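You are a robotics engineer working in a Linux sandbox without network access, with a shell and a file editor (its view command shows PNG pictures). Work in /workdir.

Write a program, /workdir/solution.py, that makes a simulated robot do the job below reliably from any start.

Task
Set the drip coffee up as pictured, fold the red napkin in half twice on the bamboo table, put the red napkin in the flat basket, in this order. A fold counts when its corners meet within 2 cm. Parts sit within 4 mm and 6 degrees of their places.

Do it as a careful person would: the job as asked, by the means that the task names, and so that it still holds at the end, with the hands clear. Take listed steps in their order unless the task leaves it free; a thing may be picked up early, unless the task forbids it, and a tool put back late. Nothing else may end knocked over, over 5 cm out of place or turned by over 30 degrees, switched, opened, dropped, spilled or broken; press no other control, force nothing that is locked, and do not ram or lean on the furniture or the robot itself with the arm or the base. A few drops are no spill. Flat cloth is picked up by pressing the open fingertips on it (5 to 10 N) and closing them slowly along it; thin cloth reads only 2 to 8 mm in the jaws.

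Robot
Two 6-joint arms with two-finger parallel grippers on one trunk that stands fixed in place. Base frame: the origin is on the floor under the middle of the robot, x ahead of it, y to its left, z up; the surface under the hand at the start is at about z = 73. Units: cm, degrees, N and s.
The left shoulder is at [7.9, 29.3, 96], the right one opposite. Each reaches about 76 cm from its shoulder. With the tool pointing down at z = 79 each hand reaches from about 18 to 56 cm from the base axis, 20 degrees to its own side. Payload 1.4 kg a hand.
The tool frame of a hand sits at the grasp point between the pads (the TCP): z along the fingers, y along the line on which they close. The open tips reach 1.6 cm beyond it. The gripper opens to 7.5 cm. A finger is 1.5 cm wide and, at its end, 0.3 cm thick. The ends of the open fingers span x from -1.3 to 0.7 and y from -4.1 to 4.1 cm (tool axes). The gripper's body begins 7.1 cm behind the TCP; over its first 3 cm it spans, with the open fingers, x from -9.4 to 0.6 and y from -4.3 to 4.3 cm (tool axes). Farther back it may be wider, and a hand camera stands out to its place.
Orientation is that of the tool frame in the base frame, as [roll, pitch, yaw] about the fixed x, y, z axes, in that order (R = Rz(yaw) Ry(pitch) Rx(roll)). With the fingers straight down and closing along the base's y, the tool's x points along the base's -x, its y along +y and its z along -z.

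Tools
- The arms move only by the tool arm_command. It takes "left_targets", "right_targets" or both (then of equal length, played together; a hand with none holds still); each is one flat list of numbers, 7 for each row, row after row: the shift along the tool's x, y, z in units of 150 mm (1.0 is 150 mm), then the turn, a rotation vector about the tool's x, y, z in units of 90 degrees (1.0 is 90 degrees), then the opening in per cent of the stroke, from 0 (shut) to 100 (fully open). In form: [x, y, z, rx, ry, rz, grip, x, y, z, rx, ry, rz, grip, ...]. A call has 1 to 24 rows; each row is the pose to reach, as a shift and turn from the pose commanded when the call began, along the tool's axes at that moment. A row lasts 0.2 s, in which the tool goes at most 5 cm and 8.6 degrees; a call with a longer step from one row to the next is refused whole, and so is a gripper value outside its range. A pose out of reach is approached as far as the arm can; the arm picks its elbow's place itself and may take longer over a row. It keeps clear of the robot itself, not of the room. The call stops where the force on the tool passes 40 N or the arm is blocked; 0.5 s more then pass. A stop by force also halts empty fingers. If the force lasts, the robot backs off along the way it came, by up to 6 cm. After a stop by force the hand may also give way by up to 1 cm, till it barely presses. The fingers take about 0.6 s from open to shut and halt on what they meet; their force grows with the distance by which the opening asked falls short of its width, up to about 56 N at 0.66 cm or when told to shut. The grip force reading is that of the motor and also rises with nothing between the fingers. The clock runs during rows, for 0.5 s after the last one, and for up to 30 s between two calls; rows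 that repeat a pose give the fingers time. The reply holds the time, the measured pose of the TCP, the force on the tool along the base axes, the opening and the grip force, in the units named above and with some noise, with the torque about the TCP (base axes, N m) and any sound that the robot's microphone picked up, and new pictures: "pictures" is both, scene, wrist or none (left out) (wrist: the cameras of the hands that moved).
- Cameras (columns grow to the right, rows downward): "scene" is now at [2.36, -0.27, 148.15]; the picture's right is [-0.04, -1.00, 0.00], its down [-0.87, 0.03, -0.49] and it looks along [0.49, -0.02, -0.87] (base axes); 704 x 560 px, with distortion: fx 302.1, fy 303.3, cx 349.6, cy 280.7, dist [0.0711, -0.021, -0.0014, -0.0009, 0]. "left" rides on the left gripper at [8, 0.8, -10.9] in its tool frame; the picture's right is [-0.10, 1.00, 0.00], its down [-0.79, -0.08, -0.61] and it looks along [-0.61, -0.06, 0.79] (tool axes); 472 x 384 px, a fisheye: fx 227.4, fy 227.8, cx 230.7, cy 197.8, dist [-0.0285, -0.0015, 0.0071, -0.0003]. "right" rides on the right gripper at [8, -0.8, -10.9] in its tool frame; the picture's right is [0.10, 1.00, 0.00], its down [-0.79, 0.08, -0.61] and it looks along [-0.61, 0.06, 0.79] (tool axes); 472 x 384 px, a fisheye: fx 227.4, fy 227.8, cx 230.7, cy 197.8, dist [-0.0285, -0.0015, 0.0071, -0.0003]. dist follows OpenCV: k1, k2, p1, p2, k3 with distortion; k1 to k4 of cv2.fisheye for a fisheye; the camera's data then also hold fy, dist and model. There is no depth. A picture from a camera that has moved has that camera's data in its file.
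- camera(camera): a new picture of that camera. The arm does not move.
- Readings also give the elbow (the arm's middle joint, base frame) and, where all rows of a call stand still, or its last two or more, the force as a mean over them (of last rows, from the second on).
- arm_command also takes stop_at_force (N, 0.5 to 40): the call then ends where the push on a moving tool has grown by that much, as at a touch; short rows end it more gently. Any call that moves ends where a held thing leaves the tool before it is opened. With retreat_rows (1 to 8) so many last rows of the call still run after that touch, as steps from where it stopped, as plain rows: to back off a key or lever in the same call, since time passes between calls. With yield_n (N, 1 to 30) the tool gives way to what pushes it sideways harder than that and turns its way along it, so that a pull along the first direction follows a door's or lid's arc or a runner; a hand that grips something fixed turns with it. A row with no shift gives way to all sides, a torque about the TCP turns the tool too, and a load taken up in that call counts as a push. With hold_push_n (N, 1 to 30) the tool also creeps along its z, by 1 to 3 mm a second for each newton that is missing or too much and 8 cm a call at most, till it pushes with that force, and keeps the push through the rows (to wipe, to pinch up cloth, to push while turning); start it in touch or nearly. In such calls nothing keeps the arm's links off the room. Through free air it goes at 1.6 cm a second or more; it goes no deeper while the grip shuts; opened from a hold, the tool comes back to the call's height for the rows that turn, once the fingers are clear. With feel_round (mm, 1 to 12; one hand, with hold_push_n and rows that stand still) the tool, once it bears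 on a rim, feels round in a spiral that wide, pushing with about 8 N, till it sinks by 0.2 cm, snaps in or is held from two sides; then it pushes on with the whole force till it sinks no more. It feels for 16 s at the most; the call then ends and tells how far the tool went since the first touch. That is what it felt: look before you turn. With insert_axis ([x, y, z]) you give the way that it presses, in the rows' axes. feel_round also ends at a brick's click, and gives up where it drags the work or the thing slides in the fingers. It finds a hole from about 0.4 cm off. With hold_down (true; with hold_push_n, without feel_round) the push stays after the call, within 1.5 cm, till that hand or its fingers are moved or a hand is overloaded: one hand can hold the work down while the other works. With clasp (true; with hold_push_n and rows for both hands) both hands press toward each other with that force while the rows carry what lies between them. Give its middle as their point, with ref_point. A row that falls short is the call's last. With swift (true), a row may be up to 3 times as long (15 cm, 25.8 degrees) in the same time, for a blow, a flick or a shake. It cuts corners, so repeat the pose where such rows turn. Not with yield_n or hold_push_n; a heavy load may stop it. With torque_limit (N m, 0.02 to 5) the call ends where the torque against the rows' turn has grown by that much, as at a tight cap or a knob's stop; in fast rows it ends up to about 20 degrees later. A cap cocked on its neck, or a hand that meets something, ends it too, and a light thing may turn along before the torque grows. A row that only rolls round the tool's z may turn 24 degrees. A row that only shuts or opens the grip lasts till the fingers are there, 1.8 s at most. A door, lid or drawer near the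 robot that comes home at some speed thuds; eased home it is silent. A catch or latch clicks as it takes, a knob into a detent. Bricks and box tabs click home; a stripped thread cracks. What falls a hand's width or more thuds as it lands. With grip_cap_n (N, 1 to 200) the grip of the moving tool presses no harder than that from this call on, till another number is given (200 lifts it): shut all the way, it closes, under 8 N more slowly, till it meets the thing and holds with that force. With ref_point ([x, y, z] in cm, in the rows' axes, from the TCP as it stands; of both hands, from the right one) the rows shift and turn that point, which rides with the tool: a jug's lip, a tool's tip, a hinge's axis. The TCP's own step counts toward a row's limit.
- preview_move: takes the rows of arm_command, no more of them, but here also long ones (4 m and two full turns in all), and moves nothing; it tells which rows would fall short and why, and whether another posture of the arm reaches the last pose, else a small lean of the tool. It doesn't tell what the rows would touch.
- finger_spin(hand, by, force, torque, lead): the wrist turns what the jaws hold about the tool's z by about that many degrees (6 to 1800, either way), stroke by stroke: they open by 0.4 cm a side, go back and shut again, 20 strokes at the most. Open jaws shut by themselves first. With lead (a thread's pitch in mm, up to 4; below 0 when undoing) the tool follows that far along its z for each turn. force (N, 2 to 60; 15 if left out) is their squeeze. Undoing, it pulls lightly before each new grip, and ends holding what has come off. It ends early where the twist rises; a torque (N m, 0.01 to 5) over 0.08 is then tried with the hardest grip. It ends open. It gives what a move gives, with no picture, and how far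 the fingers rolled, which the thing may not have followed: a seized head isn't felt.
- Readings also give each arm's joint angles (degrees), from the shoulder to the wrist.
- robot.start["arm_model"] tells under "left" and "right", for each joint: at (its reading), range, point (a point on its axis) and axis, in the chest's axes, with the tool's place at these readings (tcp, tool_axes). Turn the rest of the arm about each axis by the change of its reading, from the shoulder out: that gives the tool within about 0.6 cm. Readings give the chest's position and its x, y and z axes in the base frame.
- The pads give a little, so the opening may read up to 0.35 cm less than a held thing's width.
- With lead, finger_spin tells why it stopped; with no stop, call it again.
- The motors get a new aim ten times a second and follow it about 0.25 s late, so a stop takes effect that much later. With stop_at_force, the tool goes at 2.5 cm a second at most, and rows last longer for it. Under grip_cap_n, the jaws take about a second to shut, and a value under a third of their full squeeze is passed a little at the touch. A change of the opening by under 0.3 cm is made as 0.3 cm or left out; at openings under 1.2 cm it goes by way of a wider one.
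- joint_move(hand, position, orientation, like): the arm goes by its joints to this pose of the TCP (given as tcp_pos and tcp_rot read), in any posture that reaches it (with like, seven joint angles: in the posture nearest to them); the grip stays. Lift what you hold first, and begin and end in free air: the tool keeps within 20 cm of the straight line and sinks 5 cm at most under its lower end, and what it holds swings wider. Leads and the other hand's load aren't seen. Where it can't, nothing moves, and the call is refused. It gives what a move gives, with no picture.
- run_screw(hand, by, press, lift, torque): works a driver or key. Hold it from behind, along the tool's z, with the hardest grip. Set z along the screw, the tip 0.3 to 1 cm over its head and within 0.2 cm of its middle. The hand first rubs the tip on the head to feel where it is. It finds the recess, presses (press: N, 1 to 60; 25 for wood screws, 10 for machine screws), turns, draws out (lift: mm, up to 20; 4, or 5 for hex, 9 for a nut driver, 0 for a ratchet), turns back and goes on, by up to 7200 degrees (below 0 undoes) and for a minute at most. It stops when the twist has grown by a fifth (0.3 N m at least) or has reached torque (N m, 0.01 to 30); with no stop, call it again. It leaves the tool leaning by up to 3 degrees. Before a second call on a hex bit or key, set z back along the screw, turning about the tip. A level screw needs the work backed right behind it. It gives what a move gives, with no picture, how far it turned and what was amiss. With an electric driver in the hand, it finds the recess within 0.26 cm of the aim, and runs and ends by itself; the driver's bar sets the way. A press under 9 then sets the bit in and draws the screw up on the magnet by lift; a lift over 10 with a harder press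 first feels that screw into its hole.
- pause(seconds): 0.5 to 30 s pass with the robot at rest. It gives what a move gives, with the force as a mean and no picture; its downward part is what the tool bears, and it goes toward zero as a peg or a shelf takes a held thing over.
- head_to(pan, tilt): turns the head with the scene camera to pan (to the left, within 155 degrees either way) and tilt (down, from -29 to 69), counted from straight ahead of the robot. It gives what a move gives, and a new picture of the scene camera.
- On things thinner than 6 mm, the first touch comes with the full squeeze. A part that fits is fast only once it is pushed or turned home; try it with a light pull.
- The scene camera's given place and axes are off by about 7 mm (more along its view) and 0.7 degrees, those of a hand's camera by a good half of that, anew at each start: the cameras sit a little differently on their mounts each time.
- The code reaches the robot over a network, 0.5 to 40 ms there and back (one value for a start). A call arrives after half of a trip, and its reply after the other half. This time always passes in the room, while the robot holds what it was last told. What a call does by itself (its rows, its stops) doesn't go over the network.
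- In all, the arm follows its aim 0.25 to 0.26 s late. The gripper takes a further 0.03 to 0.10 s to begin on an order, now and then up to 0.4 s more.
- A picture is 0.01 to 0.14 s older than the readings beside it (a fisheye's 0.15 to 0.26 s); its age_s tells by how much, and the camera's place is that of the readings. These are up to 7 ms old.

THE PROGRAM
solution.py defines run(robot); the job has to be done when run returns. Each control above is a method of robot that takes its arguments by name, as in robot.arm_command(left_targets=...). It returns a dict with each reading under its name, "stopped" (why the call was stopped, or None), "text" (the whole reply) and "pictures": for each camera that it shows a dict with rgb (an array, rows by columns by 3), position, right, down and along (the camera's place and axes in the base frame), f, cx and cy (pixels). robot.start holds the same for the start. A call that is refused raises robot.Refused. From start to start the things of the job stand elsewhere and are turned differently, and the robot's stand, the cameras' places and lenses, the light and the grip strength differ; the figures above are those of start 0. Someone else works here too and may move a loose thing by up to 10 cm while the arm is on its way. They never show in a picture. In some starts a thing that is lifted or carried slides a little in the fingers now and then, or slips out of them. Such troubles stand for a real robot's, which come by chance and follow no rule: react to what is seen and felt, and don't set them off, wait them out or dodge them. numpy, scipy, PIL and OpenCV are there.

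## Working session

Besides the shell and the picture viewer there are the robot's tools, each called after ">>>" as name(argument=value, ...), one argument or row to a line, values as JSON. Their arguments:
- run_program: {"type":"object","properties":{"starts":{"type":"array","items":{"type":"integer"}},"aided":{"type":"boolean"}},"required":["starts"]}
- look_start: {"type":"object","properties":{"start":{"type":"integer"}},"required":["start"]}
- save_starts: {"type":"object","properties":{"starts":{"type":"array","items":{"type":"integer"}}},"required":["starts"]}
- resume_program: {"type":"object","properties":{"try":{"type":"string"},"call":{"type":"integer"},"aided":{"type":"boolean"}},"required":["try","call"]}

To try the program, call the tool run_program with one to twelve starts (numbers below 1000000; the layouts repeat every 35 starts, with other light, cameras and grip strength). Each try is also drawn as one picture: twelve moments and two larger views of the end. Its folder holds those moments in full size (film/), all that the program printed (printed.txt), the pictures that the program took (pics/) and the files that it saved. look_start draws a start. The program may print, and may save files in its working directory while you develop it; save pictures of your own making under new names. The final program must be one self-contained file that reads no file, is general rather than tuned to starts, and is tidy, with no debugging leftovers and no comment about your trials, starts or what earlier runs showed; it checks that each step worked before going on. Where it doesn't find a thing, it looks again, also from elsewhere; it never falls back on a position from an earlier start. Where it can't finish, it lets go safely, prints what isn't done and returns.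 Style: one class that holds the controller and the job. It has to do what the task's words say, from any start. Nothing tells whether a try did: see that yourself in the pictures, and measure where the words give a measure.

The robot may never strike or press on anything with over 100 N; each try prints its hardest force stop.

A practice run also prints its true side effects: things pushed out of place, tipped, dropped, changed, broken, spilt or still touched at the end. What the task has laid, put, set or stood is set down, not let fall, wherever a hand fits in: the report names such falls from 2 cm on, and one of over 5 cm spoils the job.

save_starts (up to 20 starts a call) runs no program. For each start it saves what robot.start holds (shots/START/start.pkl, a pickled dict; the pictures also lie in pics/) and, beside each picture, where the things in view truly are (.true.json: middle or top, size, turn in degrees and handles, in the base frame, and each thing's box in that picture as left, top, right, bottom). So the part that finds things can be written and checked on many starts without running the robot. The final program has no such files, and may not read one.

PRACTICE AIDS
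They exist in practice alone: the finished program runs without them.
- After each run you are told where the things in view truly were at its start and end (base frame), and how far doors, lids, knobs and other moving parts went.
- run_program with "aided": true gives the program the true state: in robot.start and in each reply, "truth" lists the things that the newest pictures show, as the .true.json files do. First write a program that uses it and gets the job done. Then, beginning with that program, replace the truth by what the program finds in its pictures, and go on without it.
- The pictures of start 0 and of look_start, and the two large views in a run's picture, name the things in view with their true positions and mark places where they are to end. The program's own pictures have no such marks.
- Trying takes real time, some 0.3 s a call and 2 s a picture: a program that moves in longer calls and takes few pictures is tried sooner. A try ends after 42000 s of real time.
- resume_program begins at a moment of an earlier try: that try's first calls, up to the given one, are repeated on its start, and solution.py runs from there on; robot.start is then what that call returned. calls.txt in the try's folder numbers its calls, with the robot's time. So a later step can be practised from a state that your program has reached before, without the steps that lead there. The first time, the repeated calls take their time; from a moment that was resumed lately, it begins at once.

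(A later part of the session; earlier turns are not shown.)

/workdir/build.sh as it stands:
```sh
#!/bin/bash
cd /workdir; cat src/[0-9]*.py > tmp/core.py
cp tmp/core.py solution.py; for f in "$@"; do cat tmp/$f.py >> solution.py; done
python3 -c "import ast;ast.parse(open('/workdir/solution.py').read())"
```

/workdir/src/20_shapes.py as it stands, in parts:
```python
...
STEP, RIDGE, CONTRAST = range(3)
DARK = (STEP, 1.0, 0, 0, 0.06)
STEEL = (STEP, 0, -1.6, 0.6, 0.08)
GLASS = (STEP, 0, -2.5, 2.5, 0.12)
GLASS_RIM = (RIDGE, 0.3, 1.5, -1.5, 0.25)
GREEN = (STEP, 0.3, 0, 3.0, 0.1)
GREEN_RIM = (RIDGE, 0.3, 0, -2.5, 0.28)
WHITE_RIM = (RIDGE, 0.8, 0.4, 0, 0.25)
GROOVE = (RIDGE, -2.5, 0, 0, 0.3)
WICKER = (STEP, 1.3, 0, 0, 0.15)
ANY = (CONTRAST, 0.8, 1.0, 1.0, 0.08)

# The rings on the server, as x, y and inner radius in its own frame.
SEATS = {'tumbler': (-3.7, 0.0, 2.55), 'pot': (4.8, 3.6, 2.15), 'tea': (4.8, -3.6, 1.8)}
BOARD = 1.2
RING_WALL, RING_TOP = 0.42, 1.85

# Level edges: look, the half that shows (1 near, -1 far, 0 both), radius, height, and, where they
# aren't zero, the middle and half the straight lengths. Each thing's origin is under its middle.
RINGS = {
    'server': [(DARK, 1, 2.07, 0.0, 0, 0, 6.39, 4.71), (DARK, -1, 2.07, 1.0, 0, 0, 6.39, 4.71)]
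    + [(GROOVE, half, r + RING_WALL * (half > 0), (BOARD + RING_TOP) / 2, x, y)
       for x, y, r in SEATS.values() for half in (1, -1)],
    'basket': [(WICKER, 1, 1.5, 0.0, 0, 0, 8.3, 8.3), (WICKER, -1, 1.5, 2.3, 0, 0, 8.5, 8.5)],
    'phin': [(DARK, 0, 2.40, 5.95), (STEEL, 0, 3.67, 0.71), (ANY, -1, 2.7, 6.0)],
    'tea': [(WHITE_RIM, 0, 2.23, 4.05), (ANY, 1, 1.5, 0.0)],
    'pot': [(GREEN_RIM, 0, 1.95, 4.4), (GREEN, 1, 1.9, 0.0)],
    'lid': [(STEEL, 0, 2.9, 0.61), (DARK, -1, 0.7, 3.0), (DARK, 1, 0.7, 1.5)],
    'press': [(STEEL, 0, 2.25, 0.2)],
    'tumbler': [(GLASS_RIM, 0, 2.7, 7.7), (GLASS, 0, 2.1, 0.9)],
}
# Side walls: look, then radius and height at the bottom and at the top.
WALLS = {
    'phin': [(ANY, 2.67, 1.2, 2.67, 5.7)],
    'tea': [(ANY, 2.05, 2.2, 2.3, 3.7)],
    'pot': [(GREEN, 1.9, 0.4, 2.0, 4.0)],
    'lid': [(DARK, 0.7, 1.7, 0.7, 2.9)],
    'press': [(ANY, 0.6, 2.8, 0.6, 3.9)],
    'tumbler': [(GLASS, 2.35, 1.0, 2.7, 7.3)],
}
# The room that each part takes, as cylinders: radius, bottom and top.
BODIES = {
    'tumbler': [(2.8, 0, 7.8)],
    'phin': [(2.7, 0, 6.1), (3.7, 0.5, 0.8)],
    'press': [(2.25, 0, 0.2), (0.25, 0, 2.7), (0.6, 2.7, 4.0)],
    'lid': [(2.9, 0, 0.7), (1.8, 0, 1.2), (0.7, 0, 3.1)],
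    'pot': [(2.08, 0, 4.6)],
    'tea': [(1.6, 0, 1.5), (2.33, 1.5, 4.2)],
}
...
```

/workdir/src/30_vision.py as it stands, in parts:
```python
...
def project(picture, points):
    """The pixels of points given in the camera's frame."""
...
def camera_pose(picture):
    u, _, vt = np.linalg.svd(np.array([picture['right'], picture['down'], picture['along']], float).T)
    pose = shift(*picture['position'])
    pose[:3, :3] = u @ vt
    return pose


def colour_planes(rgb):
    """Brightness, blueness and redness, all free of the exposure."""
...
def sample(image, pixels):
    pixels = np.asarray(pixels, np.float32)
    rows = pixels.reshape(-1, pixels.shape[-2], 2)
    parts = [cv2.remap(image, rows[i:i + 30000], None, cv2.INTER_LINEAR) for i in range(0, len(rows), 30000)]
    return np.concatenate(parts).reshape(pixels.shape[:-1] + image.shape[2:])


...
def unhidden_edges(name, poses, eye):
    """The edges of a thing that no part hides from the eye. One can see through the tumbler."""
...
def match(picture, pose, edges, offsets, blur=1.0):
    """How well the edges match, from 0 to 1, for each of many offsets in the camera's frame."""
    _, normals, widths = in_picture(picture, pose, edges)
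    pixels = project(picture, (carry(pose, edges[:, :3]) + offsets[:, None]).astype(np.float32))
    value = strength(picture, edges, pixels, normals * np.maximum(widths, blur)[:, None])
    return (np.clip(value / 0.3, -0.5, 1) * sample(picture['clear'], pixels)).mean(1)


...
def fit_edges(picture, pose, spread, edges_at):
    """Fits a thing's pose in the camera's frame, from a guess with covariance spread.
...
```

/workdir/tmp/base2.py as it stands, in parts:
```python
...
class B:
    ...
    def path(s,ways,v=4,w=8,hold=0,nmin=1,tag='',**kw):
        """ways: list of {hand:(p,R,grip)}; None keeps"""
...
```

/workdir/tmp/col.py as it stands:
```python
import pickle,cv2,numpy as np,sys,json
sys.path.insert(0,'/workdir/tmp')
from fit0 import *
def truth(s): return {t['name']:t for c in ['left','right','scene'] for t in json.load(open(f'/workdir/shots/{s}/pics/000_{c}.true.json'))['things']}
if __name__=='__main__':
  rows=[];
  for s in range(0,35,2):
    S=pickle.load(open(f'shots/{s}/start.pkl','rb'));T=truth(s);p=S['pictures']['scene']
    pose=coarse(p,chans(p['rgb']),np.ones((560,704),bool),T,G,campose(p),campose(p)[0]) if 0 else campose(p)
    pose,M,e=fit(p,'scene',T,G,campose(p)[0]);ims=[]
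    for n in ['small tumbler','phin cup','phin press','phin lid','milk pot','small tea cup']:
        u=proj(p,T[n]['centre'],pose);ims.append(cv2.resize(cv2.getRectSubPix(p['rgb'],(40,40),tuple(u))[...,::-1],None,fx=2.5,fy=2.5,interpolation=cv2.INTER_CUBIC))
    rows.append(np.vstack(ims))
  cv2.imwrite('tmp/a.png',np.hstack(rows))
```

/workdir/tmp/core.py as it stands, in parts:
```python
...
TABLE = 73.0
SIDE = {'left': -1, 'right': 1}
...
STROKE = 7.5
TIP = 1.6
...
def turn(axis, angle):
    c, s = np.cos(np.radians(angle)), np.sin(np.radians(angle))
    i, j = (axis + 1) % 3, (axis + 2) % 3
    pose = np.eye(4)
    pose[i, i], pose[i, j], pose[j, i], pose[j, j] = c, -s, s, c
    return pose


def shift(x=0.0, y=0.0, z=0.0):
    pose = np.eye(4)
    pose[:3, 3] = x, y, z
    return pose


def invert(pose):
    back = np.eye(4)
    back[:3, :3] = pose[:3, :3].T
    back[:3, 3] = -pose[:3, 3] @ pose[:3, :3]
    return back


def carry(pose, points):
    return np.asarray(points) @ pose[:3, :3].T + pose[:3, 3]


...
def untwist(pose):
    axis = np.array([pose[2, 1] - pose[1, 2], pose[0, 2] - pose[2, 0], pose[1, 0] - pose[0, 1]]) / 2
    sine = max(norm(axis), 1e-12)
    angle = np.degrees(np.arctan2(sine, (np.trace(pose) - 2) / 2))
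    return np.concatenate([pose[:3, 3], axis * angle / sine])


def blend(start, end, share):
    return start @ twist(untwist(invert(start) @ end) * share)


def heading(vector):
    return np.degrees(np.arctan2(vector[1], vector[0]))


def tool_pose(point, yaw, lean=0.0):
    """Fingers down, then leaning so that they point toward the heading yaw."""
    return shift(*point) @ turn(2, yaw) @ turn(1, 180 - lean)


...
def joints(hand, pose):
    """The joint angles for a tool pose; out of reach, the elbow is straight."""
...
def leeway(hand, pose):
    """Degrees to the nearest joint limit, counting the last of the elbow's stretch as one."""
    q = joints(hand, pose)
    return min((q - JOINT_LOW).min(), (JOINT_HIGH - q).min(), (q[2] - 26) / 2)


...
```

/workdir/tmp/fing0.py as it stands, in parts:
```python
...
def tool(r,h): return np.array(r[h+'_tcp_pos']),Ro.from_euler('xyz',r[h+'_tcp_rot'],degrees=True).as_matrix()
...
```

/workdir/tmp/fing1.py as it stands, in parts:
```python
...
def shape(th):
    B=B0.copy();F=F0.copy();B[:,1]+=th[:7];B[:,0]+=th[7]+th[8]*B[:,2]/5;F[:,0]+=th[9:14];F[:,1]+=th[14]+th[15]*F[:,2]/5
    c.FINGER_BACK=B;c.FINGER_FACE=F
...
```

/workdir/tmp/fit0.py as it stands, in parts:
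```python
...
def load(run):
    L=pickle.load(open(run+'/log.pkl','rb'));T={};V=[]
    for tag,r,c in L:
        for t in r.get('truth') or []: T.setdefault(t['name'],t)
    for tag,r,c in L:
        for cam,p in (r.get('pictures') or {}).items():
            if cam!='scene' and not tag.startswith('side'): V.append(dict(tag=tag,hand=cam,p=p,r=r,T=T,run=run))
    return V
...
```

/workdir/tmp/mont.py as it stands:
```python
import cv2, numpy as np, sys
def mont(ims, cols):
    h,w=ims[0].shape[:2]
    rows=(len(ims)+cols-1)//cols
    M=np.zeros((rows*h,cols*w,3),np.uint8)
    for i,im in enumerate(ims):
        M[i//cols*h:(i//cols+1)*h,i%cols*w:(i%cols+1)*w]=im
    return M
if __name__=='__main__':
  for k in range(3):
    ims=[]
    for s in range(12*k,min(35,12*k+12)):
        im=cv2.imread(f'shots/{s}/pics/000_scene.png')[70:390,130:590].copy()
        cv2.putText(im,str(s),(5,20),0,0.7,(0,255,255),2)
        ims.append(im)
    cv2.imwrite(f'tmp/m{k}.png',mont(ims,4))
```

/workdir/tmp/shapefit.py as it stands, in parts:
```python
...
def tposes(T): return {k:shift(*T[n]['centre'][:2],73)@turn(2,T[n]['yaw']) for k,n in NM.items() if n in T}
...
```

```bash
cd /workdir && python3 - <<'E'
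s=open('src/20_shapes.py').read()
a=s.index('# The rings on the server');b=s.index('# The room that each part')
s=s[:a]+'''# The rings on the server, as x, y and inner radius in its own frame.
SEATS = {'tumbler': (-3.69, 0.0, 2.53), 'pot': (4.82, 3.6, 2.03), 'tea': (4.82, -3.6, 1.63)}
BOARD, RING_TOP, RING_WALL = 1.0, 1.9, 0.44

# Level edges: look, the half that shows (1 near, -1 far, 0 both), radius, height, and, where they
# aren't zero, the middle and half the straight lengths. Each thing's origin is under its middle.
RINGS = {
    'server': [(DARK, 1, 2.07, 0.0, 0, 0, 6.4, 4.68), (DARK, -1, 2.07, BOARD, 0, 0, 6.38, 4.7)]
    + [(GROOVE, half, r + RING_WALL * (half > 0), 1.46, x, y) for x, y, r in SEATS.values() for half in (1, -1)],
    'basket': [(WICKER, 1, 1.7, 0.16, 0, 0, 8.23, 8.23), (WICKER, -1, 1.45, 2.15, 0, 0, 8.3, 8.3)],
    'phin': [(DARK, 0, 2.44, 6.03), (STEEL, 0, 3.67, 0.8)],
    'tea': [(WHITE_RIM, 0, 2.24, 4.1), (ANY, 1, 1.55, 0.05)],
    'pot': [(GREEN_RIM, 0, 1.94, 4.41), (GREEN, 1, 1.9, 0.0)],
    'lid': [(STEEL, 0, 2.89, 0.68), (DARK, -1, 0.74, 2.92), (DARK, 1, 0.74, 1.66)],
    'press': [(STEEL, 0, 2.25, 0.28)],
    'tumbler': [(GLASS_RIM, 0, 2.64, 7.67), (GLASS, 0, 2.22, 0.74)],
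}
# Side walls: look, then radius and height at the bottom and at the top.
WALLS = {
    'phin': [(ANY, 2.72, 1.4, 2.72, 5.2)],
    'tea': [(ANY, 2.05, 2.2, 2.3, 3.7)],
    'pot': [(GREEN, 1.85, 0.4, 1.95, 4.0)],
    'lid': [(DARK, 0.74, 1.7, 0.74, 2.9)],
    'press': [(ANY, 0.61, 2.8, 0.61, 3.9)],
    'tumbler': [(GLASS, 2.29, 1.0, 2.73, 7.3)],
}
'''+s[b:]
s=s.replace("'pot': [(2.08, 0, 4.6)],","'pot': [(1.9, 0, 2.5), (2.08, 2.5, 4.6)],").replace("'tea': [(1.6, 0, 1.5), (2.33, 1.5, 4.2)],","'tea': [(1.55, 0, 1.5), (2.05, 1.5, 3.0), (2.33, 3.0, 4.2)],")
open('src/20_shapes.py','w').write(s)
E
cat > src/35_search.py <<'E'


def search_table(picture, camera, name):
    """Likely poses of a thing that stands anywhere on the table, the best match first."""
    step = 0.4 if name in BODIES else 0.8
    yaws = {'server': range(0, 180, 9), 'basket': range(0, 90, 9)}.get(name, [0])
    grid = np.array(list(itertools.product(np.arange(-6, 6, step), np.arange(-6, 6, step), [0])))
    seen, finds = invert(camera), []
    for x, y, yaw in itertools.product(range(24, 80, 12), range(-60, 30, 12), yaws):
        pose = shift(x, y, TABLE) @ turn(2, yaw)
        edges = unhidden_edges(name, {name: pose}, camera[:3, 3])
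        if name not in BODIES:
            edges = edges[edges[:, 9] == STEP][::2]
        score = match(picture, seen @ pose, edges, grid @ seen[:3, :3].T, 3.5 * step)
        for _ in range(2):
            best = np.argmax(score)
            finds.append((score[best], shift(*grid[best]) @ pose))
            score[norm(grid - grid[best], axis=1) < 3] = -1
    poses = []
    for _, pose in sorted(finds, key=lambda find: -find[0]):
        if all(norm(pose[:3, 3] - other[:3, 3]) > 2.5 for other in poses):
            poses.append(pose)
            if len(poses) == 6:
                break
    return poses
E
./build.sh; cat > tmp/scenes.py <<'E'
import pickle,sys,glob,json
sys.path.insert(0,'/workdir/tmp')
from shapefit import *
def scenes(starts=True):
    out=[]
    for f in sorted(glob.glob('/workdir/runs/00[89]*/log.pkl')):
        for tag,r,_ in pickle.load(open(f,'rb')):
            if tag in('scene','head'): out.append((f[14:-8],r['pictures']['scene'],{t['name']:t for t in r['truth']}))
    return out
if __name__=='__main__':
  import time
  for key,p,T in scenes():
    p['planes']=colour_planes(p['rgb']);p['clear']=np.ones(p['rgb'].shape[:2],np.float32);C=camera_pose(p);TP=tposes(T);line=key[4:]+' ';t0=time.time()
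    for name in RINGS:
        R=[]
        for pose in search_table(p,C,name):
            E=lambda rel:unhidden_edges(name,{name:C@rel},C[:3,3])
            rel,q,_=fit_edges(p,invert(C)@pose,np.diag([.4,.4,.3,.5,.5,4])**2,E)
            R.append((match(p,rel,E(rel),np.zeros((1,3)))[0],q,norm((C@rel-TP[name])[:2,3])))
        g=[r for r in R if r[2]<3.5];b=[r for r in R if r[2]>=3.5]
        line+='%s %.2f/%.2f '%(name[:3],max(g)[0] if g else -1,max(b)[0] if b else 0)
    print(line,'%.0fs'%(time.time()-t0))
E
python3 tmp/scenes.py
```

```text
start39 ser 0.49/0.26 bas 0.88/0.39 phi 0.82/0.36 tea -1.00/0.62 pot 0.51/0.64 lid 0.97/0.46 pre 0.81/0.73 tum -1.00/0.52  4s
start40 ser 0.47/0.32 bas 0.74/0.36 phi 0.85/0.38 tea 0.61/0.55 pot 0.55/0.66 lid 0.97/0.53 pre 0.83/0.71 tum -1.00/0.52  4s
start42 ser 0.46/0.28 bas 0.70/0.44 phi 0.82/0.48 tea 0.80/0.75 pot -1.00/0.70 lid 1.00/0.61 pre 0.84/0.69 tum 0.62/0.52  4s
start58 ser 0.94/0.27 bas 0.82/0.50 phi 0.87/0.41 tea 0.74/0.69 pot -1.00/0.67 lid 0.96/0.53 pre 0.83/0.71 tum 0.54/0.56  4s
start62 ser 0.95/0.33 bas 0.80/0.36 phi 0.85/0.37 tea 0.72/0.60 pot 0.55/0.72 lid 0.98/0.55 pre 0.82/0.66 tum 0.48/0.50  4sTraceback (most recent call last):
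  File "/workdir/tmp/scenes.py", line 19, in <module>
    R.append((match(p,rel,E(rel),np.zeros((1,3)))[0],q,norm((C@rel-TP[name])[:2,3])))
                                                                   ~~^^^^^^
KeyError: 'basket'
```

```bash
cd /workdir && cat > tmp/t2.py <<'E'
import sys
sys.path.insert(0,'/workdir/tmp')
from scenes import *
S={}
PT={'server':[(1.0,1.0),(4.5,1)],'basket':[(5,.4)],'phin':[(1.2,6)],'tea':[(1.0,3.3),(2.24,4.1)],'pot':[(.8,3.8),(1.94,4.4)],'lid':[(0.1,2.5),(2.1,.9)],'press':[(0.1,2.5),(1.5,.28)],'tumbler':[(1.2,.8),(1.2,4),(1.2,7)]}
for key,p,T in scenes():
    pl=p['planes']=colour_planes(p['rgb']);p['clear']=np.ones(p['rgb'].shape[:2],np.float32);C=camera_pose(p);TP=tposes(T)
    g=np.array(list(itertools.product(range(38,62),range(-40,5),[73])));tab=np.median(sample(pl,project(p,carry(invert(C),g))),0);print(key,tab,end=';')
    rel=np.dstack([np.log(pl[...,0]/tab[0]+.05),pl[...,1]-tab[1],pl[...,2]-tab[2]]).astype(np.float32)
    E=lambda r:unhidden_edges('phin',{'phin':C@r},C[:3,3])
    r,q,_=fit_edges(p,invert(C)@TP['phin'],np.diag([1.2,1.2,.3,.5,.5,4])**2,E);d=shift(*(C@r-TP['phin'])[:3,3])
    for name in TP:
        E=lambda r:unhidden_edges(name,{name:C@r},C[:3,3])
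        r,q,_=fit_edges(p,invert(C)@d@TP[name],np.diag([.2,.2,.1,.5,.5,1])**2,E)
        for rr,z in PT[name]:
            a=np.arange(12)*np.pi/6;S.setdefault((name,rr,z),[]).append(sample(rel,project(p,carry(r,np.c_[rr*np.cos(a),rr*np.sin(a),0*a+z]))))
    S.setdefault('table',[]).append(sample(rel,project(p,carry(invert(C),g))))
    n=np.array(T['red napkin']['centre']);g=np.array(list(itertools.product(np.arange(-10,10,.4),np.arange(-10,10,.4),[0])))+n
    S.setdefault('nap',[]).append(sample(rel,project(p,carry(invert(C),g))))
print()
for k,v in S.items():
    a=np.concatenate(v);print(k,np.median(a,0),(np.percentile(a,84,0)-np.percentile(a,16,0))/2,'between',np.std([np.median(x,0) for x in v],0))
print(np.percentile(np.concatenate(S['nap']),[5,25,75,95],0))
E
python3 tmp/t2.py
```

```text
008_start39 [ 0.85 -0.32  0.08];008_start40 [ 0.89 -0.31  0.1 ];008_start42 [ 0.95 -0.35  0.12];008_start58 [ 0.89 -0.35  0.14];008_start62 [ 0.87 -0.29  0.09];008_start63 [ 0.86 -0.35  0.14];009_start1 [ 0.85 -0.34  0.13];009_start12 [ 0.84 -0.3   0.11];009_start21 [ 0.79 -0.36  0.12];009_start6 [ 0.89 -0.34  0.13];009_start7 [ 0.96 -0.38  0.13];009_start9 [ 0.88 -0.25  0.1 ];
('server', 1.0, 1.0) [-0.68 -0.06  0.15] [0.1  0.03 0.01] between [0.06 0.02 0.01]
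('server', 4.5, 1) [-0.72 -0.02  0.13] [0.15 0.04 0.02] between [0.05 0.02 0.01]
('basket', 5, 0.4) [-0.13 -0.05  0.02] [0.06 0.02 0.01] between [0.05 0.01 0.01]
('phin', 1.2, 6) [-1.31  0.29 -0.06] [0.21 0.04 0.03] between [0.07 0.02 0.02]
('tea', 1.0, 3.3) [-0.13 -0.3  -0.03] [0.06 0.08 0.01] between [0.03 0.1  0.01]
('tea', 2.24, 4.1) [ 0.16  0.13 -0.07] [0.07 0.05 0.02] between [0.05 0.04 0.01]
('pot', 0.8, 3.8) [ 0.29  0.23 -0.12] [0.07 0.02 0.01] between [0.05 0.02 0.01]
('pot', 1.94, 4.4) [ 0.09  0.19 -0.14] [0.1  0.03 0.02] between [0.07 0.02 0.02]
('lid', 0.1, 2.5) [-1.09  0.34 -0.13] [0.06 0.02 0.01] between [0.06 0.02 0.01]
('lid', 2.1, 0.9) [-0.17  0.32 -0.12] [0.15 0.04 0.02] between [0.07 0.02 0.01]
('press', 0.1, 2.5) [-0.19  0.3  -0.11] [0.08 0.04 0.02] between [0.07 0.04 0.02]
('press', 1.5, 0.28) [-0.16  0.33 -0.13] [0.12 0.03 0.01] between [0.12 0.02 0.01]
('tumbler', 1.2, 0.8) [ 0.03  0.11 -0.07] [0.05 0.03 0.01] between [0.04 0.03 0.01]
('tumbler', 1.2, 4) [ 0.07  0.11 -0.08] [0.07 0.04 0.01] between [0.05 0.03 0.01]
('tumbler', 1.2, 7) [ 0.1   0.08 -0.06] [0.06 0.04 0.01] between [0.05 0.03 0.01]
table [ 0.05  0.   -0.  ] [0.26 0.12 0.06] between [0. 0. 0.]
nap [0.14 0.21 0.06] [0.17 0.05 0.09] between [0.06 0.02 0.01]
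[[-0.21  0.08 -0.03]
 [ 0.01  0.17  0.02]
 [ 0.23  0.24  0.14]
 [ 0.33  0.27  0.28]]
```

```bash
cd /workdir && python3 - <<'E'
s=open('src/20_shapes.py').read()
s=s.replace("# The room that each part","""# Rings of known colour: radius, height, brightness, and blueness and redness beyond the table's.
COLOURS = {
    'server': [(2.0, 1.0, 0.4, -0.05, 0.15), (5.5, 1.0, 0.4, -0.03, 0.13)],
    'basket': [(3.0, 0.4, 0.72, -0.05, 0.02), (6.0, 0.4, 0.72, -0.05, 0.02)],
    'phin': [(0.7, 6.0, 0.19, 0.29, -0.06), (1.6, 6.0, 0.19, 0.29, -0.06)],
    'tea': [(0.9, 3.3, 0.73, -0.3, -0.03), (1.4, 3.3, 0.73, -0.22, -0.03)],
    'pot': [(0.8, 3.8, 1.13, 0.23, -0.12), (1.94, 4.4, 0.92, 0.19, -0.14)],
    'lid': [(0.1, 2.5, 0.25, 0.34, -0.13), (2.1, 0.9, 0.7, 0.32, -0.12)],
    'press': [(0.1, 2.0, 0.68, 0.3, -0.11), (1.5, 0.3, 0.7, 0.33, -0.13)],
    'tumbler': [(1.2, 0.8, 0.87, 0.11, -0.07), (1.5, 3.5, 0.9, 0.11, -0.08)],
}
# The room that each part""")
open('src/20_shapes.py','w').write(s)
E
cat > src/35_search.py <<'E'


def table_tint(picture):
    planes = picture['planes'][picture['clear'] > 0]
    wood = planes[(planes[:, 0] > 0.8) & (planes[:, 1] < -0.15) & (planes[:, 1] > -0.5)]
    return np.median(wood, axis=0) * [0, 1, 1] if len(wood) > 500 else np.array([0, -0.33, 0.12])


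def likeness(picture, pose, name, offsets):
    """How well a thing's colours match, from 0 to 1, for each of many offsets in the camera's frame."""
    angles = np.arange(6) * np.pi / 3
    spots = np.array([[r * np.cos(a), r * np.sin(a), *rest] for r, *rest in COLOURS[name] for a in angles])
    seen = sample(picture['planes'], project(picture, carry(pose, spots[:, :3]) + offsets[:, None]))
    miss = (seen - picture['tint'] - spots[:, 3:]) / [0.17, 0.13 if name == 'tea' else 0.06, 0.04]
    return np.exp(-(miss ** 2).sum(-1) / 4).mean(1)


def search_table(picture, camera, name):
    """Likely poses of a thing that stands anywhere on the table, the best match first."""
    step = 0.4 if name in BODIES else 0.8
    yaws = {'server': range(0, 180, 9), 'basket': range(0, 90, 9)}.get(name, [0])
    tile = np.array(list(itertools.product(np.arange(-6, 6, step), np.arange(-6, 6, step), [0])))
    seen, finds = invert(camera), []
    for x, y in itertools.product(range(24, 80, 12), range(-60, 42, 12)):
        colour = likeness(picture, seen @ shift(x, y, TABLE), name, tile @ seen[:3, :3].T)
        grid, colour = tile[colour > 0.2], colour[colour > 0.2]
        for yaw in yaws if len(grid) else []:
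            pose = shift(x, y, TABLE) @ turn(2, yaw)
            edges = unhidden_edges(name, {name: pose}, camera[:3, 3])
            edges = edges if name in BODIES else edges[edges[:, 9] == STEP]
            score = colour * match(picture, seen @ pose, edges, grid @ seen[:3, :3].T, 3.5 * step)
            for _ in range(2):
                best = np.argmax(score)
                finds.append((score[best], shift(*grid[best]) @ pose))
                score[norm(grid - grid[best], axis=1) < 3] = -1
    poses = []
    for score, pose in sorted(finds, key=lambda find: -find[0])[:200]:
        if score > 0.05 and all(norm(pose[:3, 3] - other[:3, 3]) > 2.5 for other in poses):
            poses.append(pose)
    return poses[:4] + [pose @ turn(2, 180) for pose in poses[:4] if name == 'server']


def find_on_table(picture, camera, name):
    """The search's poses, fitted and scored, the best first."""
    def edges_at(pose):
        return unhidden_edges(name, {name: camera @ pose}, camera[:3, 3])

    finds, none = [], np.zeros((1, 3))
    for pose in search_table(picture, camera, name):
        pose = fit_edges(picture, invert(camera) @ pose, np.diag([0.4, 0.4, 0.05, 0.3, 0.3, 4]) ** 2, edges_at)[0]
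        score = match(picture, pose, edges_at(pose), none) * likeness(picture, pose, name, none)
        finds.append((score[0], camera @ pose))
    return sorted(finds, key=lambda find: -find[0])
E
./build.sh; python3 - <<'E'
s=open('/workdir/tmp/scenes.py').read()
s=s[:s.index("if __name__")]+'''if __name__=='__main__':
  import time
  for key,p,T in scenes():
    p['planes']=colour_planes(p['rgb']);p['clear']=np.ones(p['rgb'].shape[:2],np.float32);p['tint']=table_tint(p);C=camera_pose(p);TP=tposes(T);line=key[4:]+' ';t0=time.time()
    for name in TP:
        R=[(s,norm((P-TP[name])[:2,3]),abs(untwist(invert(P)@TP[name])[5]) if name=='server' else 0) for s,P in find_on_table(p,C,name)]
        g=[r for r in R if r[1]<3.5 and r[2]<20];b=[r for r in R if r not in g]
        line+='%s %.2f/%.2f '%(name[:3],max(g)[0] if g else -1,max(b)[0] if b else 0)
    print(line,'%.0fs'%(time.time()-t0))
'''
open('/workdir/tmp/scenes.py','w').write(s)
E
python3 tmp/scenes.py
```

```text
start39 ser 0.69/0.37 bas 0.78/0.28 phi 0.54/0.20 tea 0.52/0.07 pot 0.38/0.07 lid 0.74/0.24 pre 0.60/0.33 tum 0.38/0.19  2s
start40 ser 0.71/0.38 bas 0.71/0.29 phi 0.70/0.17 tea 0.49/0.07 pot 0.41/0.05 lid 0.81/0.23 pre 0.53/0.28 tum 0.37/0.13  2s
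start42 ser 0.82/0.39 bas 0.64/0.18 phi 0.69/0.21 tea 0.49/0.07 pot 0.57/0.13 lid 0.91/0.22 pre 0.75/0.51 tum 0.56/0.20  2s
start58 ser 0.80/0.41 bas 0.77/0.35 phi 0.77/0.13 tea 0.62/0.07 pot 0.44/0.15 lid 0.75/0.23 pre 0.77/0.30 tum 0.50/0.16  2s
start62 ser 0.79/0.43 bas 0.76/0.30 phi 0.72/0.18 tea 0.58/0.07 pot 0.49/0.08 lid 0.88/0.23 pre 0.69/0.25 tum 0.42/0.14  1s
start63 ser 0.73/0.41 phi 0.54/0.12 tea 0.55/0.05 pot 0.43/0.13 lid 0.73/0.26 pre 0.68/0.32 tum 0.42/0.18  1s
start1 ser 0.73/0.37 bas 0.79/0.32 phi 0.66/0.18 tea 0.54/0.08 pot 0.56/0.17 lid 0.75/0.22 pre 0.66/0.33 tum 0.43/0.14  1s
start12 ser 0.72/0.34 bas 0.81/0.18 phi 0.59/0.12 tea 0.61/0.06 pot 0.47/0.13 lid 0.78/0.20 pre 0.60/0.25 tum 0.53/0.13  2s
start21 ser 0.79/0.37 bas 0.46/0.22 phi 0.67/0.12 tea 0.62/0.06 pot 0.58/0.09 lid 0.89/0.21 pre 0.79/0.27 tum 0.62/0.16  2s
start6 ser 0.76/0.36 bas 0.70/0.22 phi 0.65/0.12 tea 0.63/0.06 pot 0.55/0.13 lid 0.92/0.21 pre 0.78/0.43 tum 0.49/0.19  2s
start7 ser 0.79/0.40 bas 0.60/0.21 phi 0.72/0.18 tea 0.27/0.06 pot 0.54/0.15 lid 0.91/0.21 pre 0.72/0.46 tum 0.53/0.19  2s
start9 ser 0.72/0.35 bas 0.71/0.26 phi 0.70/0.21 tea 0.54/0.05 pot 0.39/0.07 lid 0.89/0.20 pre 0.58/0.27 tum 0.48/0.12  1s
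```

```bash
cd /workdir
cat > src/40_plan.py <<'E'


# ---------------------------------------------------------------- room to move

# The coffee in the card's order: each part's support, its height on it, and how deep it dips in.
STACKING = {'tumbler': ('server', BOARD, 0.9), 'phin': ('tumbler', 7.25, 0.6), 'press': ('phin', 2.8, 3.3),
            'lid': ('phin', 5.6, 0.55), 'pot': ('server', BOARD, 0.9), 'tea': ('server', BOARD, 0.9)}
# How each part is held: its width in the jaws and the height of the fingertips on it.
GRIPS = {'tumbler': (5.5, 5.2), 'phin': (5.4, 3.5), 'press': (1.2, 2.7), 'lid': (1.45, 1.8),
         'pot': (4.1, 2.3), 'tea': (4.6, 2.3)}
PAD = np.array([-0.35, 0, 0.9])
# Flat things as rounded boxes: corner radius, bottom, top and half the straight lengths.
SLABS = {'server': [(2.07, 0, RING_TOP, 6.4, 4.7)], 'basket': [(1.5, 0, 2.4, 8.5, 8.5)],
         'card': [(0.1, 0, 27, 5, 25)], 'table': [(0.1, -30, 0, 200, 200)]}
HAND_BALLS = np.array([[x, y, -8.6, 1.3] for x in (-0.6, -4.4, -8.2) for y in (-3.9, 0, 3.9)]
                      + [[-4.4, 0, z, 3.3] for z in (-12, -17, -22)]
                      + [[8.7, 0.8, -12.2, 2.3], [8.7, -0.8, -12.2, 2.3], [5, 0, -13, 1.3], [2, 0, -13, 1.3]])
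FINGER_BALLS = np.array([[0.7 - r - share * (2 - 2 * r + 0.86 * (TIP - z)), r, z, r] for share in (0, 0.5, 1)
                         for z, r in ((1.4, 0.2), (0, 0.3), (-1.5, 0.45), (-3, 0.75), (-4.5, 1.1), (-6, 1.3))])


def opening(name):
    return min(GRIPS[name][0] + 2.2, STROKE)


def seat(name, poses):
    support, height, _ = STACKING[name]
    return poses[support] @ shift(*SEATS.get(name, (0, 0))[:2], height)


def supports(name):
    return {STACKING[name][0]} | supports(STACKING[name][0]) if name in STACKING else set()


def grip_pose(name, foot, yaw, lean):
    """The tool's pose for holding a part that stands upright at foot."""
    pose = tool_pose([0, 0, 0], yaw, lean)
    axis, lowest = carry(pose, PAD), carry(pose, [0.5, 0, TIP])
    return shift(*(foot - [axis[0], axis[1], lowest[2] - GRIPS[name][1]])) @ pose


def distance(balls, name, pose):
    """The least distance of balls (x, y, z, radius in the last axis) from a thing."""
    points = carry(invert(pose), balls[..., :3])
    least = np.inf
    for radius, bottom, top, *straight in BODIES.get(name) or SLABS[name]:
        out = norm(np.maximum(abs(points[..., :2]) - (straight or 0), 0), axis=-1) - radius
        up = np.maximum(points[..., 2] - top, bottom - points[..., 2])
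        gap = np.hypot(np.maximum(out, 0), np.maximum(up, 0)) + np.minimum(np.maximum(out, up), 0)
        least = min(least, (gap - balls[..., 3]).min())
    return least


def clearance(tools, gap, poses, spared=(), load=None):
    """The least distance of the hand from the things, over the given tool poses.

    load is a held part's name and pose in the tool. It and the fingers' ends may touch the spared things.
    """
    fingers = np.vstack([(FINGER_BALLS + [0, gap / 2, 0, 0]) * [1, side, 1, 1] for side in (1, -1)])
    ends, body = fingers[fingers[:, 2] > -2], np.vstack([fingers[fingers[:, 2] <= -2], HAND_BALLS])
    if load:
        rim = [[r * np.cos(a), r * np.sin(a), z] for r, bottom, top in BODIES[load[0]] for z in (bottom, top)
               for a in np.arange(10) * np.pi / 5]
        ends = np.vstack([ends, np.column_stack([carry(load[1], rim), np.zeros(len(rim))])])
    balls = np.vstack([body, ends])
    balls = np.array([np.column_stack([carry(tool, balls[:, :3]), balls[:, 3]]) for tool in tools])
    return min(distance(balls[:, :len(body)] if name in spared else balls, name, pose)
               for name, pose in poses.items() if not (load and name == load[0]))


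def outward(hand, point):
    """The level direction from a shoulder to a point."""
    way = np.array([point[0] - 6, point[1] + 30 * SIDE[hand], 0])
    return way / norm(way)


def best_yaw(hand, name, foot, lean, poses, spared, rise):
    """The merit and the yaw of the best way to come down on a part's place by rise."""
    options = [(-np.inf, 0.0)]
    for swing in range(-90, 91, 10):
        yaw = heading(outward(hand, foot)) + swing
        tools = [shift(z=z) @ grip_pose(name, foot, yaw, lean) for z in (0, rise / 2, rise)]
        slack = min(leeway(hand, tools[0]), leeway(hand, tools[2]))
        if slack > 2:
            room = clearance(tools, opening(name), poses, spared)
            merit = min(room, 1.2) * 2 + min(room, 3) * 0.3 + min(slack, 10) / 8 - abs(swing) / 150
            options.append((merit - 10 * (room < 0.4), yaw))
    return max(options)


def plan_part(name, poses, hands=SIDE):
    """The best merit, hand, lean, and yaws for taking and for setting a part; the merit is over 0 if it can be done."""
    others = {other: pose for other, pose in poses.items() if other != name}
    plans = []
    for hand, lean in itertools.product(hands, range(10, 57, 4)):
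        down, yaw_down = best_yaw(hand, name, seat(name, poses)[:3, 3], lean, others, supports(name),
                                  STACKING[name][2] + 1)
        if down > -5:
            up, yaw_up = best_yaw(hand, name, poses[name][:3, 3], lean, others, supports(name), 4)
            plans.append((min(up, down) + 0.2 * max(up, down) - lean / 50, hand, lean, yaw_up, yaw_down))
    return max(plans, default=(-np.inf, None, 0, 0, 0))


def plan_coffee(poses, names):
    """The merit of the worst step in setting up these parts."""
    poses, merits = dict(poses), []
    for name in names:
        merits.append(plan_part(name, poses)[0])
        poses[name] = seat(name, poses)
    return min(merits)


def steps_between(start, end, stride, angle):
    change = untwist(invert(start) @ end)
    return int(np.ceil(max(norm(change[:3]) / stride, norm(change[3:]) / angle, 1e-6)))


def plan_route(hand, start, goal, gap, poses, spared=(), load=None):
    """Waypoints that rise, cross and come down, as low as the things allow; and their clearance."""
    def raised(pose, height, back):
        pose = shift(*(-back * outward(hand, pose[:3, 3]))) @ shift(z=max(height - pose[2, 3], 0)) @ pose
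        for _ in range(15):
            if joints(hand, pose)[2] > 30:
                break
            pose = shift(*-outward(hand, pose[:3, 3])) @ pose
        return pose

    wanted = min(2.5, clearance([start, goal], gap, poses, spared, load) - 0.1)
    lowest, routes = max(start[2, 3], goal[2, 3]), []
    for height, back in itertools.product(np.arange(lowest, max(lowest + 5, 103), 2), (0, 5, 10)):
        way = [start, raised(start, height, 0), raised(goal, height, back), goal]
        if back:
            way.insert(3, raised(goal, min(height, goal[2, 3] + 4), 0))
        tools = [blend(a, b, share) for a, b in zip(way, way[1:])
                 for share in np.linspace(0, 1, steps_between(a, b, 1.5, 6) + 1)[1:]]
        over = [tool for tool in tools if min(norm((tool - end)[:2, 3]) for end in (start, goal)) > 1.5]
        room = min(clearance(tools, gap, poses, spared, load) - wanted,
                   clearance(over, gap, poses, (), load) - min(wanted, 1.5) if over else 0)
        room += min(0, min(leeway(hand, tool) for tool in tools) - 0.5)
        routes.append((room, way[1:]))
        if room >= 0:
            break
    room, way = max(routes, key=lambda route: route[0])
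    return way, room + wanted
E
./build.sh; cat > tmp/plan1.py <<'E'
import sys,time
sys.path.insert(0,'/workdir/tmp')
from shapefit import *
from col import truth
def layout(s):
    T=truth(s)
    for f in glob.glob('/workdir/runs/*/log.pkl'):
        if len(tposes(T))==8: break
        if int(f.split('start')[1].split('/')[0])%35==s:
            for tag,r,_ in pickle.load(open(f,'rb'))[:4]:
                for t in r.get('truth') or []: T.setdefault(t['name'],t)
    P=tposes(T);P['table']=shift(0,0,73);P['card']=shift(P['server'][0,3]+14.5,P['server'][1,3],73);return P
if __name__=='__main__':
  Ls={s:layout(s) for s in range(35)};pickle.dump(Ls,open('/workdir/tmp/layouts.pkl','wb'))
  for s,P in Ls.items():
    P=dict(P);line='%2d %4.1f %5.1f %4d '%(s,*P['server'][:2,3],heading(P['server'][:,0]));t=time.time()
    for name in STACKING:
        if name in P:
            m,h,l,y0,y1=plan_part(name,P);line+='|%s %4.1f %s%2d %3d %3d'%(name[:2],m,(h or '-')[0],l,y0,y1)
        P[name]=seat(name,P)
    print(line,'%.0fs'%(time.time()-t))
E
OMP_NUM_THREADS=1 python3 tmp/plan1.py
```

```text
 0 54.8  -5.6  -92 |tu  4.9 r26  43  29|ph  4.8 l34 -56 -33|pr  4.8 r30  53  29|li  4.3 r30  31  29|po  3.9 r46 -14  40|te  4.3 r30  20  33 2s
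 1 61.7 -20.1  -80 |tu  4.9 r26  27  13|ph  4.7 r26  17  13|pr  4.7 r30  39  13|li  4.3 r30  14  13|po  3.5 r50 -37  45|te  4.2 r34   2  44 1s
 2 61.3  -5.0  -93 |tu  4.7 r38  39  27|ph  4.5 l42 -70 -29|pr  4.4 r46  46  27|li  4.0 r42   7  27|po  3.9 r46  24  48|te  4.4 r34  19  31 1s
 3 61.6 -13.7  -80 |tu  4.9 r30  30  19|ph  4.7 r30  48  19|pr  4.7 r34  40  19|li  4.2 r34  20  19|po  3.6 r50  14  41|te  4.3 r38  11  41 1s
 4 67.0  -5.0  -83 |tu  4.4 l54 -33 -27|ph  4.3 r50  15  25|pr  4.0 r54  47  25|li  3.3 r50  28  25|po  3.7 r54  20  37|te  4.3 r38  15  38 1s
 5 70.4 -15.0  -79 |tu  4.3 r46  -9  16|ph  4.3 r50   7  16|pr  4.0 r54  27  16|li  3.7 r50  12  16|po -inf - 0   0   0|te  4.2 r42   3  38 1s
 6 56.1 -22.8  -94 |tu  5.0 r18  26   2|ph  4.9 r18  14   2|pr  4.9 r22  35  12|li  4.5 r22  10  12|po  3.8 r46  26  42|te  4.2 r30  -3  33 2s
 7 51.9 -24.5  -72 |tu  5.2 r10  24   1|ph  5.2 r10  25   1|pr  5.2 r10  40   1|li  4.7 r10  10  11|po  2.7 r50 -56  42|te  4.1 r34 -15  49 2s
 8 50.9 -15.8  -81 |tu  5.1 r18  39  21|ph  5.1 r18  29  21|pr  5.0 r14  44   1|li  4.7 r14  28  21|po  3.5 r50 -55  41|te  4.3 r38  15  41 2s
 9 64.5 -24.0  -90 |tu  4.9 r30  20   9|ph  4.8 r34   9   9|pr  4.6 r38  26   9|li  4.2 r38   9   9|po  3.7 r46  -6  41|te  4.3 r42  -2  31 1s
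10 65.5  -5.9 -104 |tu  4.4 l54 -33 -28|ph  4.3 l54 -50 -28|pr  4.0 r54  46  24|li  3.6 r50  16  24|po  3.9 r46  20  46|te  4.3 r30  16  20 1s
11 55.7  -7.2  -81 |tu  5.0 r22  43  28|ph  4.9 r26  37  28|pr  4.8 r30  51  28|li  4.3 r30  32  28|po  3.6 r50  54  49|te  4.3 r38  19  40 2s
12 61.4 -17.6  -85 |tu  4.9 r26  28  16|ph  4.8 r30  18  16|pr  4.7 r34  35  16|li  4.2 r34  14  16|po  3.7 r46 -25  47|te  4.2 r26   4  47 1s
13 58.0  -4.6  -87 |tu  4.9 r30  43  29|ph  4.8 r34  41  29|pr  4.6 r38  49  29|li  4.2 l38 -39 -30|po  3.8 r46  27  40|te  4.4 r38  25  32 2s
14 59.5 -14.0  -90 |tu  4.9 r26  29  20|ph  4.9 r30  27  20|pr  4.7 r34  37  20|li  4.2 r30  20  20|po  3.8 r46  41  41|te  4.2 r26  59  42 1s
15 60.5  -4.2  -93 |tu  4.7 r38  38  28|ph  4.6 r42  29  28|pr  4.5 r42  45  28|li  4.0 r42   5  28|po  3.9 r46  20  49|te  4.3 r30  16  32 1s
16 65.5 -25.1  -95 |tu  4.8 r34  17   8|ph  4.7 r38  10   8|pr  4.5 r38  25   8|li  4.2 r38   7   8|po  3.8 r46  -4  39|te  4.3 r34  -1  30 1s
17 66.1 -21.6  -89 |tu  4.8 r34  22  11|ph  4.5 r38  36  11|pr  4.5 r42  27  11|li  4.1 r42   2  11|po  3.6 r50   4  33|te  4.3 r38   3  33 1s
18 67.1  -9.7  -75 |tu  4.5 r42  12  21|ph  4.4 r46  49  21|pr  4.2 r50  41  21|li  3.8 r50   2  21|po  1.9 r50  19  34|te  4.1 r38  13  44 1s
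19 62.2 -14.0  -91 |tu  4.8 r30  37  19|ph  4.7 r34  42  19|pr  4.6 r38  46  19|li  4.1 r38  15  19|po  3.8 r50  58  50|te  4.2 r26  71  42 1s
20 54.5  -9.0  -90 |tu  5.0 r22  39  26|ph  5.0 r22  38  26|pr  4.8 r26  47  26|li  4.4 r26  31  26|po  3.8 r46  59  47|te  4.4 r38  21  29 2s
21 59.7 -15.0  -89 |tu  4.9 r26  25  19|ph  4.6 r26  59  19|pr  4.7 r30  34  19|li  4.3 r30  14  19|po  3.8 r46   6  40|te  4.3 r38   5  31 2s
22 64.7  -8.4  -95 |tu  4.6 r42  24  23|ph  4.3 r46  20  23|pr  4.2 r50  41  23|li  4.0 r46  14  23|po  3.9 r46  18  44|te  4.4 r38  16  27 1s
23 64.5 -23.6    3 |tu  5.0 r22  18   6|ph  4.9 r26  12   6|pr  4.8 r30  28   6|li  4.3 r30   7   6|po -inf - 0   0   0|te -inf - 0   0   0 1s
24 66.7 -19.1  -71 |tu  4.8 r34  23  13|ph  4.5 r38  10  13|pr  4.5 r42  33  13|li  4.1 r42  12  13|po  2.1 r50  -3  36|te  4.1 r42   3  45 1s
25 64.9 -10.9  -93 |tu  4.6 r42  32  21|ph  4.3 r42  24  21|pr  4.4 r46  36  21|li  4.0 r46   9  21|po  3.9 r46  12  42|te  4.4 r34  10  34 1s
26 55.0 -18.4  -89 |tu  5.0 r18  31   7|ph  4.8 r18  62   7|pr  4.9 r22  41  17|li  4.6 r18  17  17|po  3.7 r46  38  47|te  4.3 r34   6  38 2s
27 66.2 -21.4   91 |tu  4.8 r34  23   4|ph  4.7 r38  16   4|pr  4.5 r38  32   4|li  4.2 r38  13   4|po  4.3 r38   2 -36|te  2.0 r50   3 -28 1s
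28 61.9  -2.4   81 |tu  4.8 r34  39  23|ph  4.7 r38  40  23|pr  4.6 r38  52  23|li  4.1 r38  23  23|po  4.5 l34 -55 -57|te  2.6 l50 -47 -35 1s
29 50.4 -17.5  -91 |tu  5.0 r22  34  20|ph  4.9 r18  45  10|pr  5.0 r18  50  10|li  4.7 r14  20  20|po  3.8 r46 -43  49|te  4.2 r26   3  40 2s
30 65.9 -15.3  -85 |tu  4.6 r38  19  17|ph  4.6 r42  26  17|pr  4.4 r42  39  17|li  4.1 r42  19  17|po  3.6 r50  12  39|te  4.3 r38   0  39 1s
31 67.7 -15.9  -89 |tu  4.5 r42  13  16|ph  4.5 r46  17  16|pr  4.3 r46  27  16|li  4.0 r46  12  16|po  2.2 r46 -46  18|te  4.3 r34   3  39 1s
32 63.3 -13.0  -94 |tu  4.8 r34  37  19|ph  4.7 r38  27  19|pr  4.5 r42  43  19|li  4.1 r42  10  19|po  3.7 r42 -37  41|te  4.2 r30  61  33 1s
33 60.7 -21.8  -89 |tu  5.0 r22  31  12|ph  4.9 r26  15  12|pr  4.8 r30  39  12|li  4.3 r30  16  12|po  3.7 r46 -57  43|te  4.1 r26 -67  43 1s
34 60.2 -13.4  -90 |tu  4.9 r26  33  20|ph  4.9 r30  26  20|pr  4.7 r34  40  20|li  4.2 r34  20  20|po  3.8 r46  46  41|te  4.3 r34  10  33 2s
```

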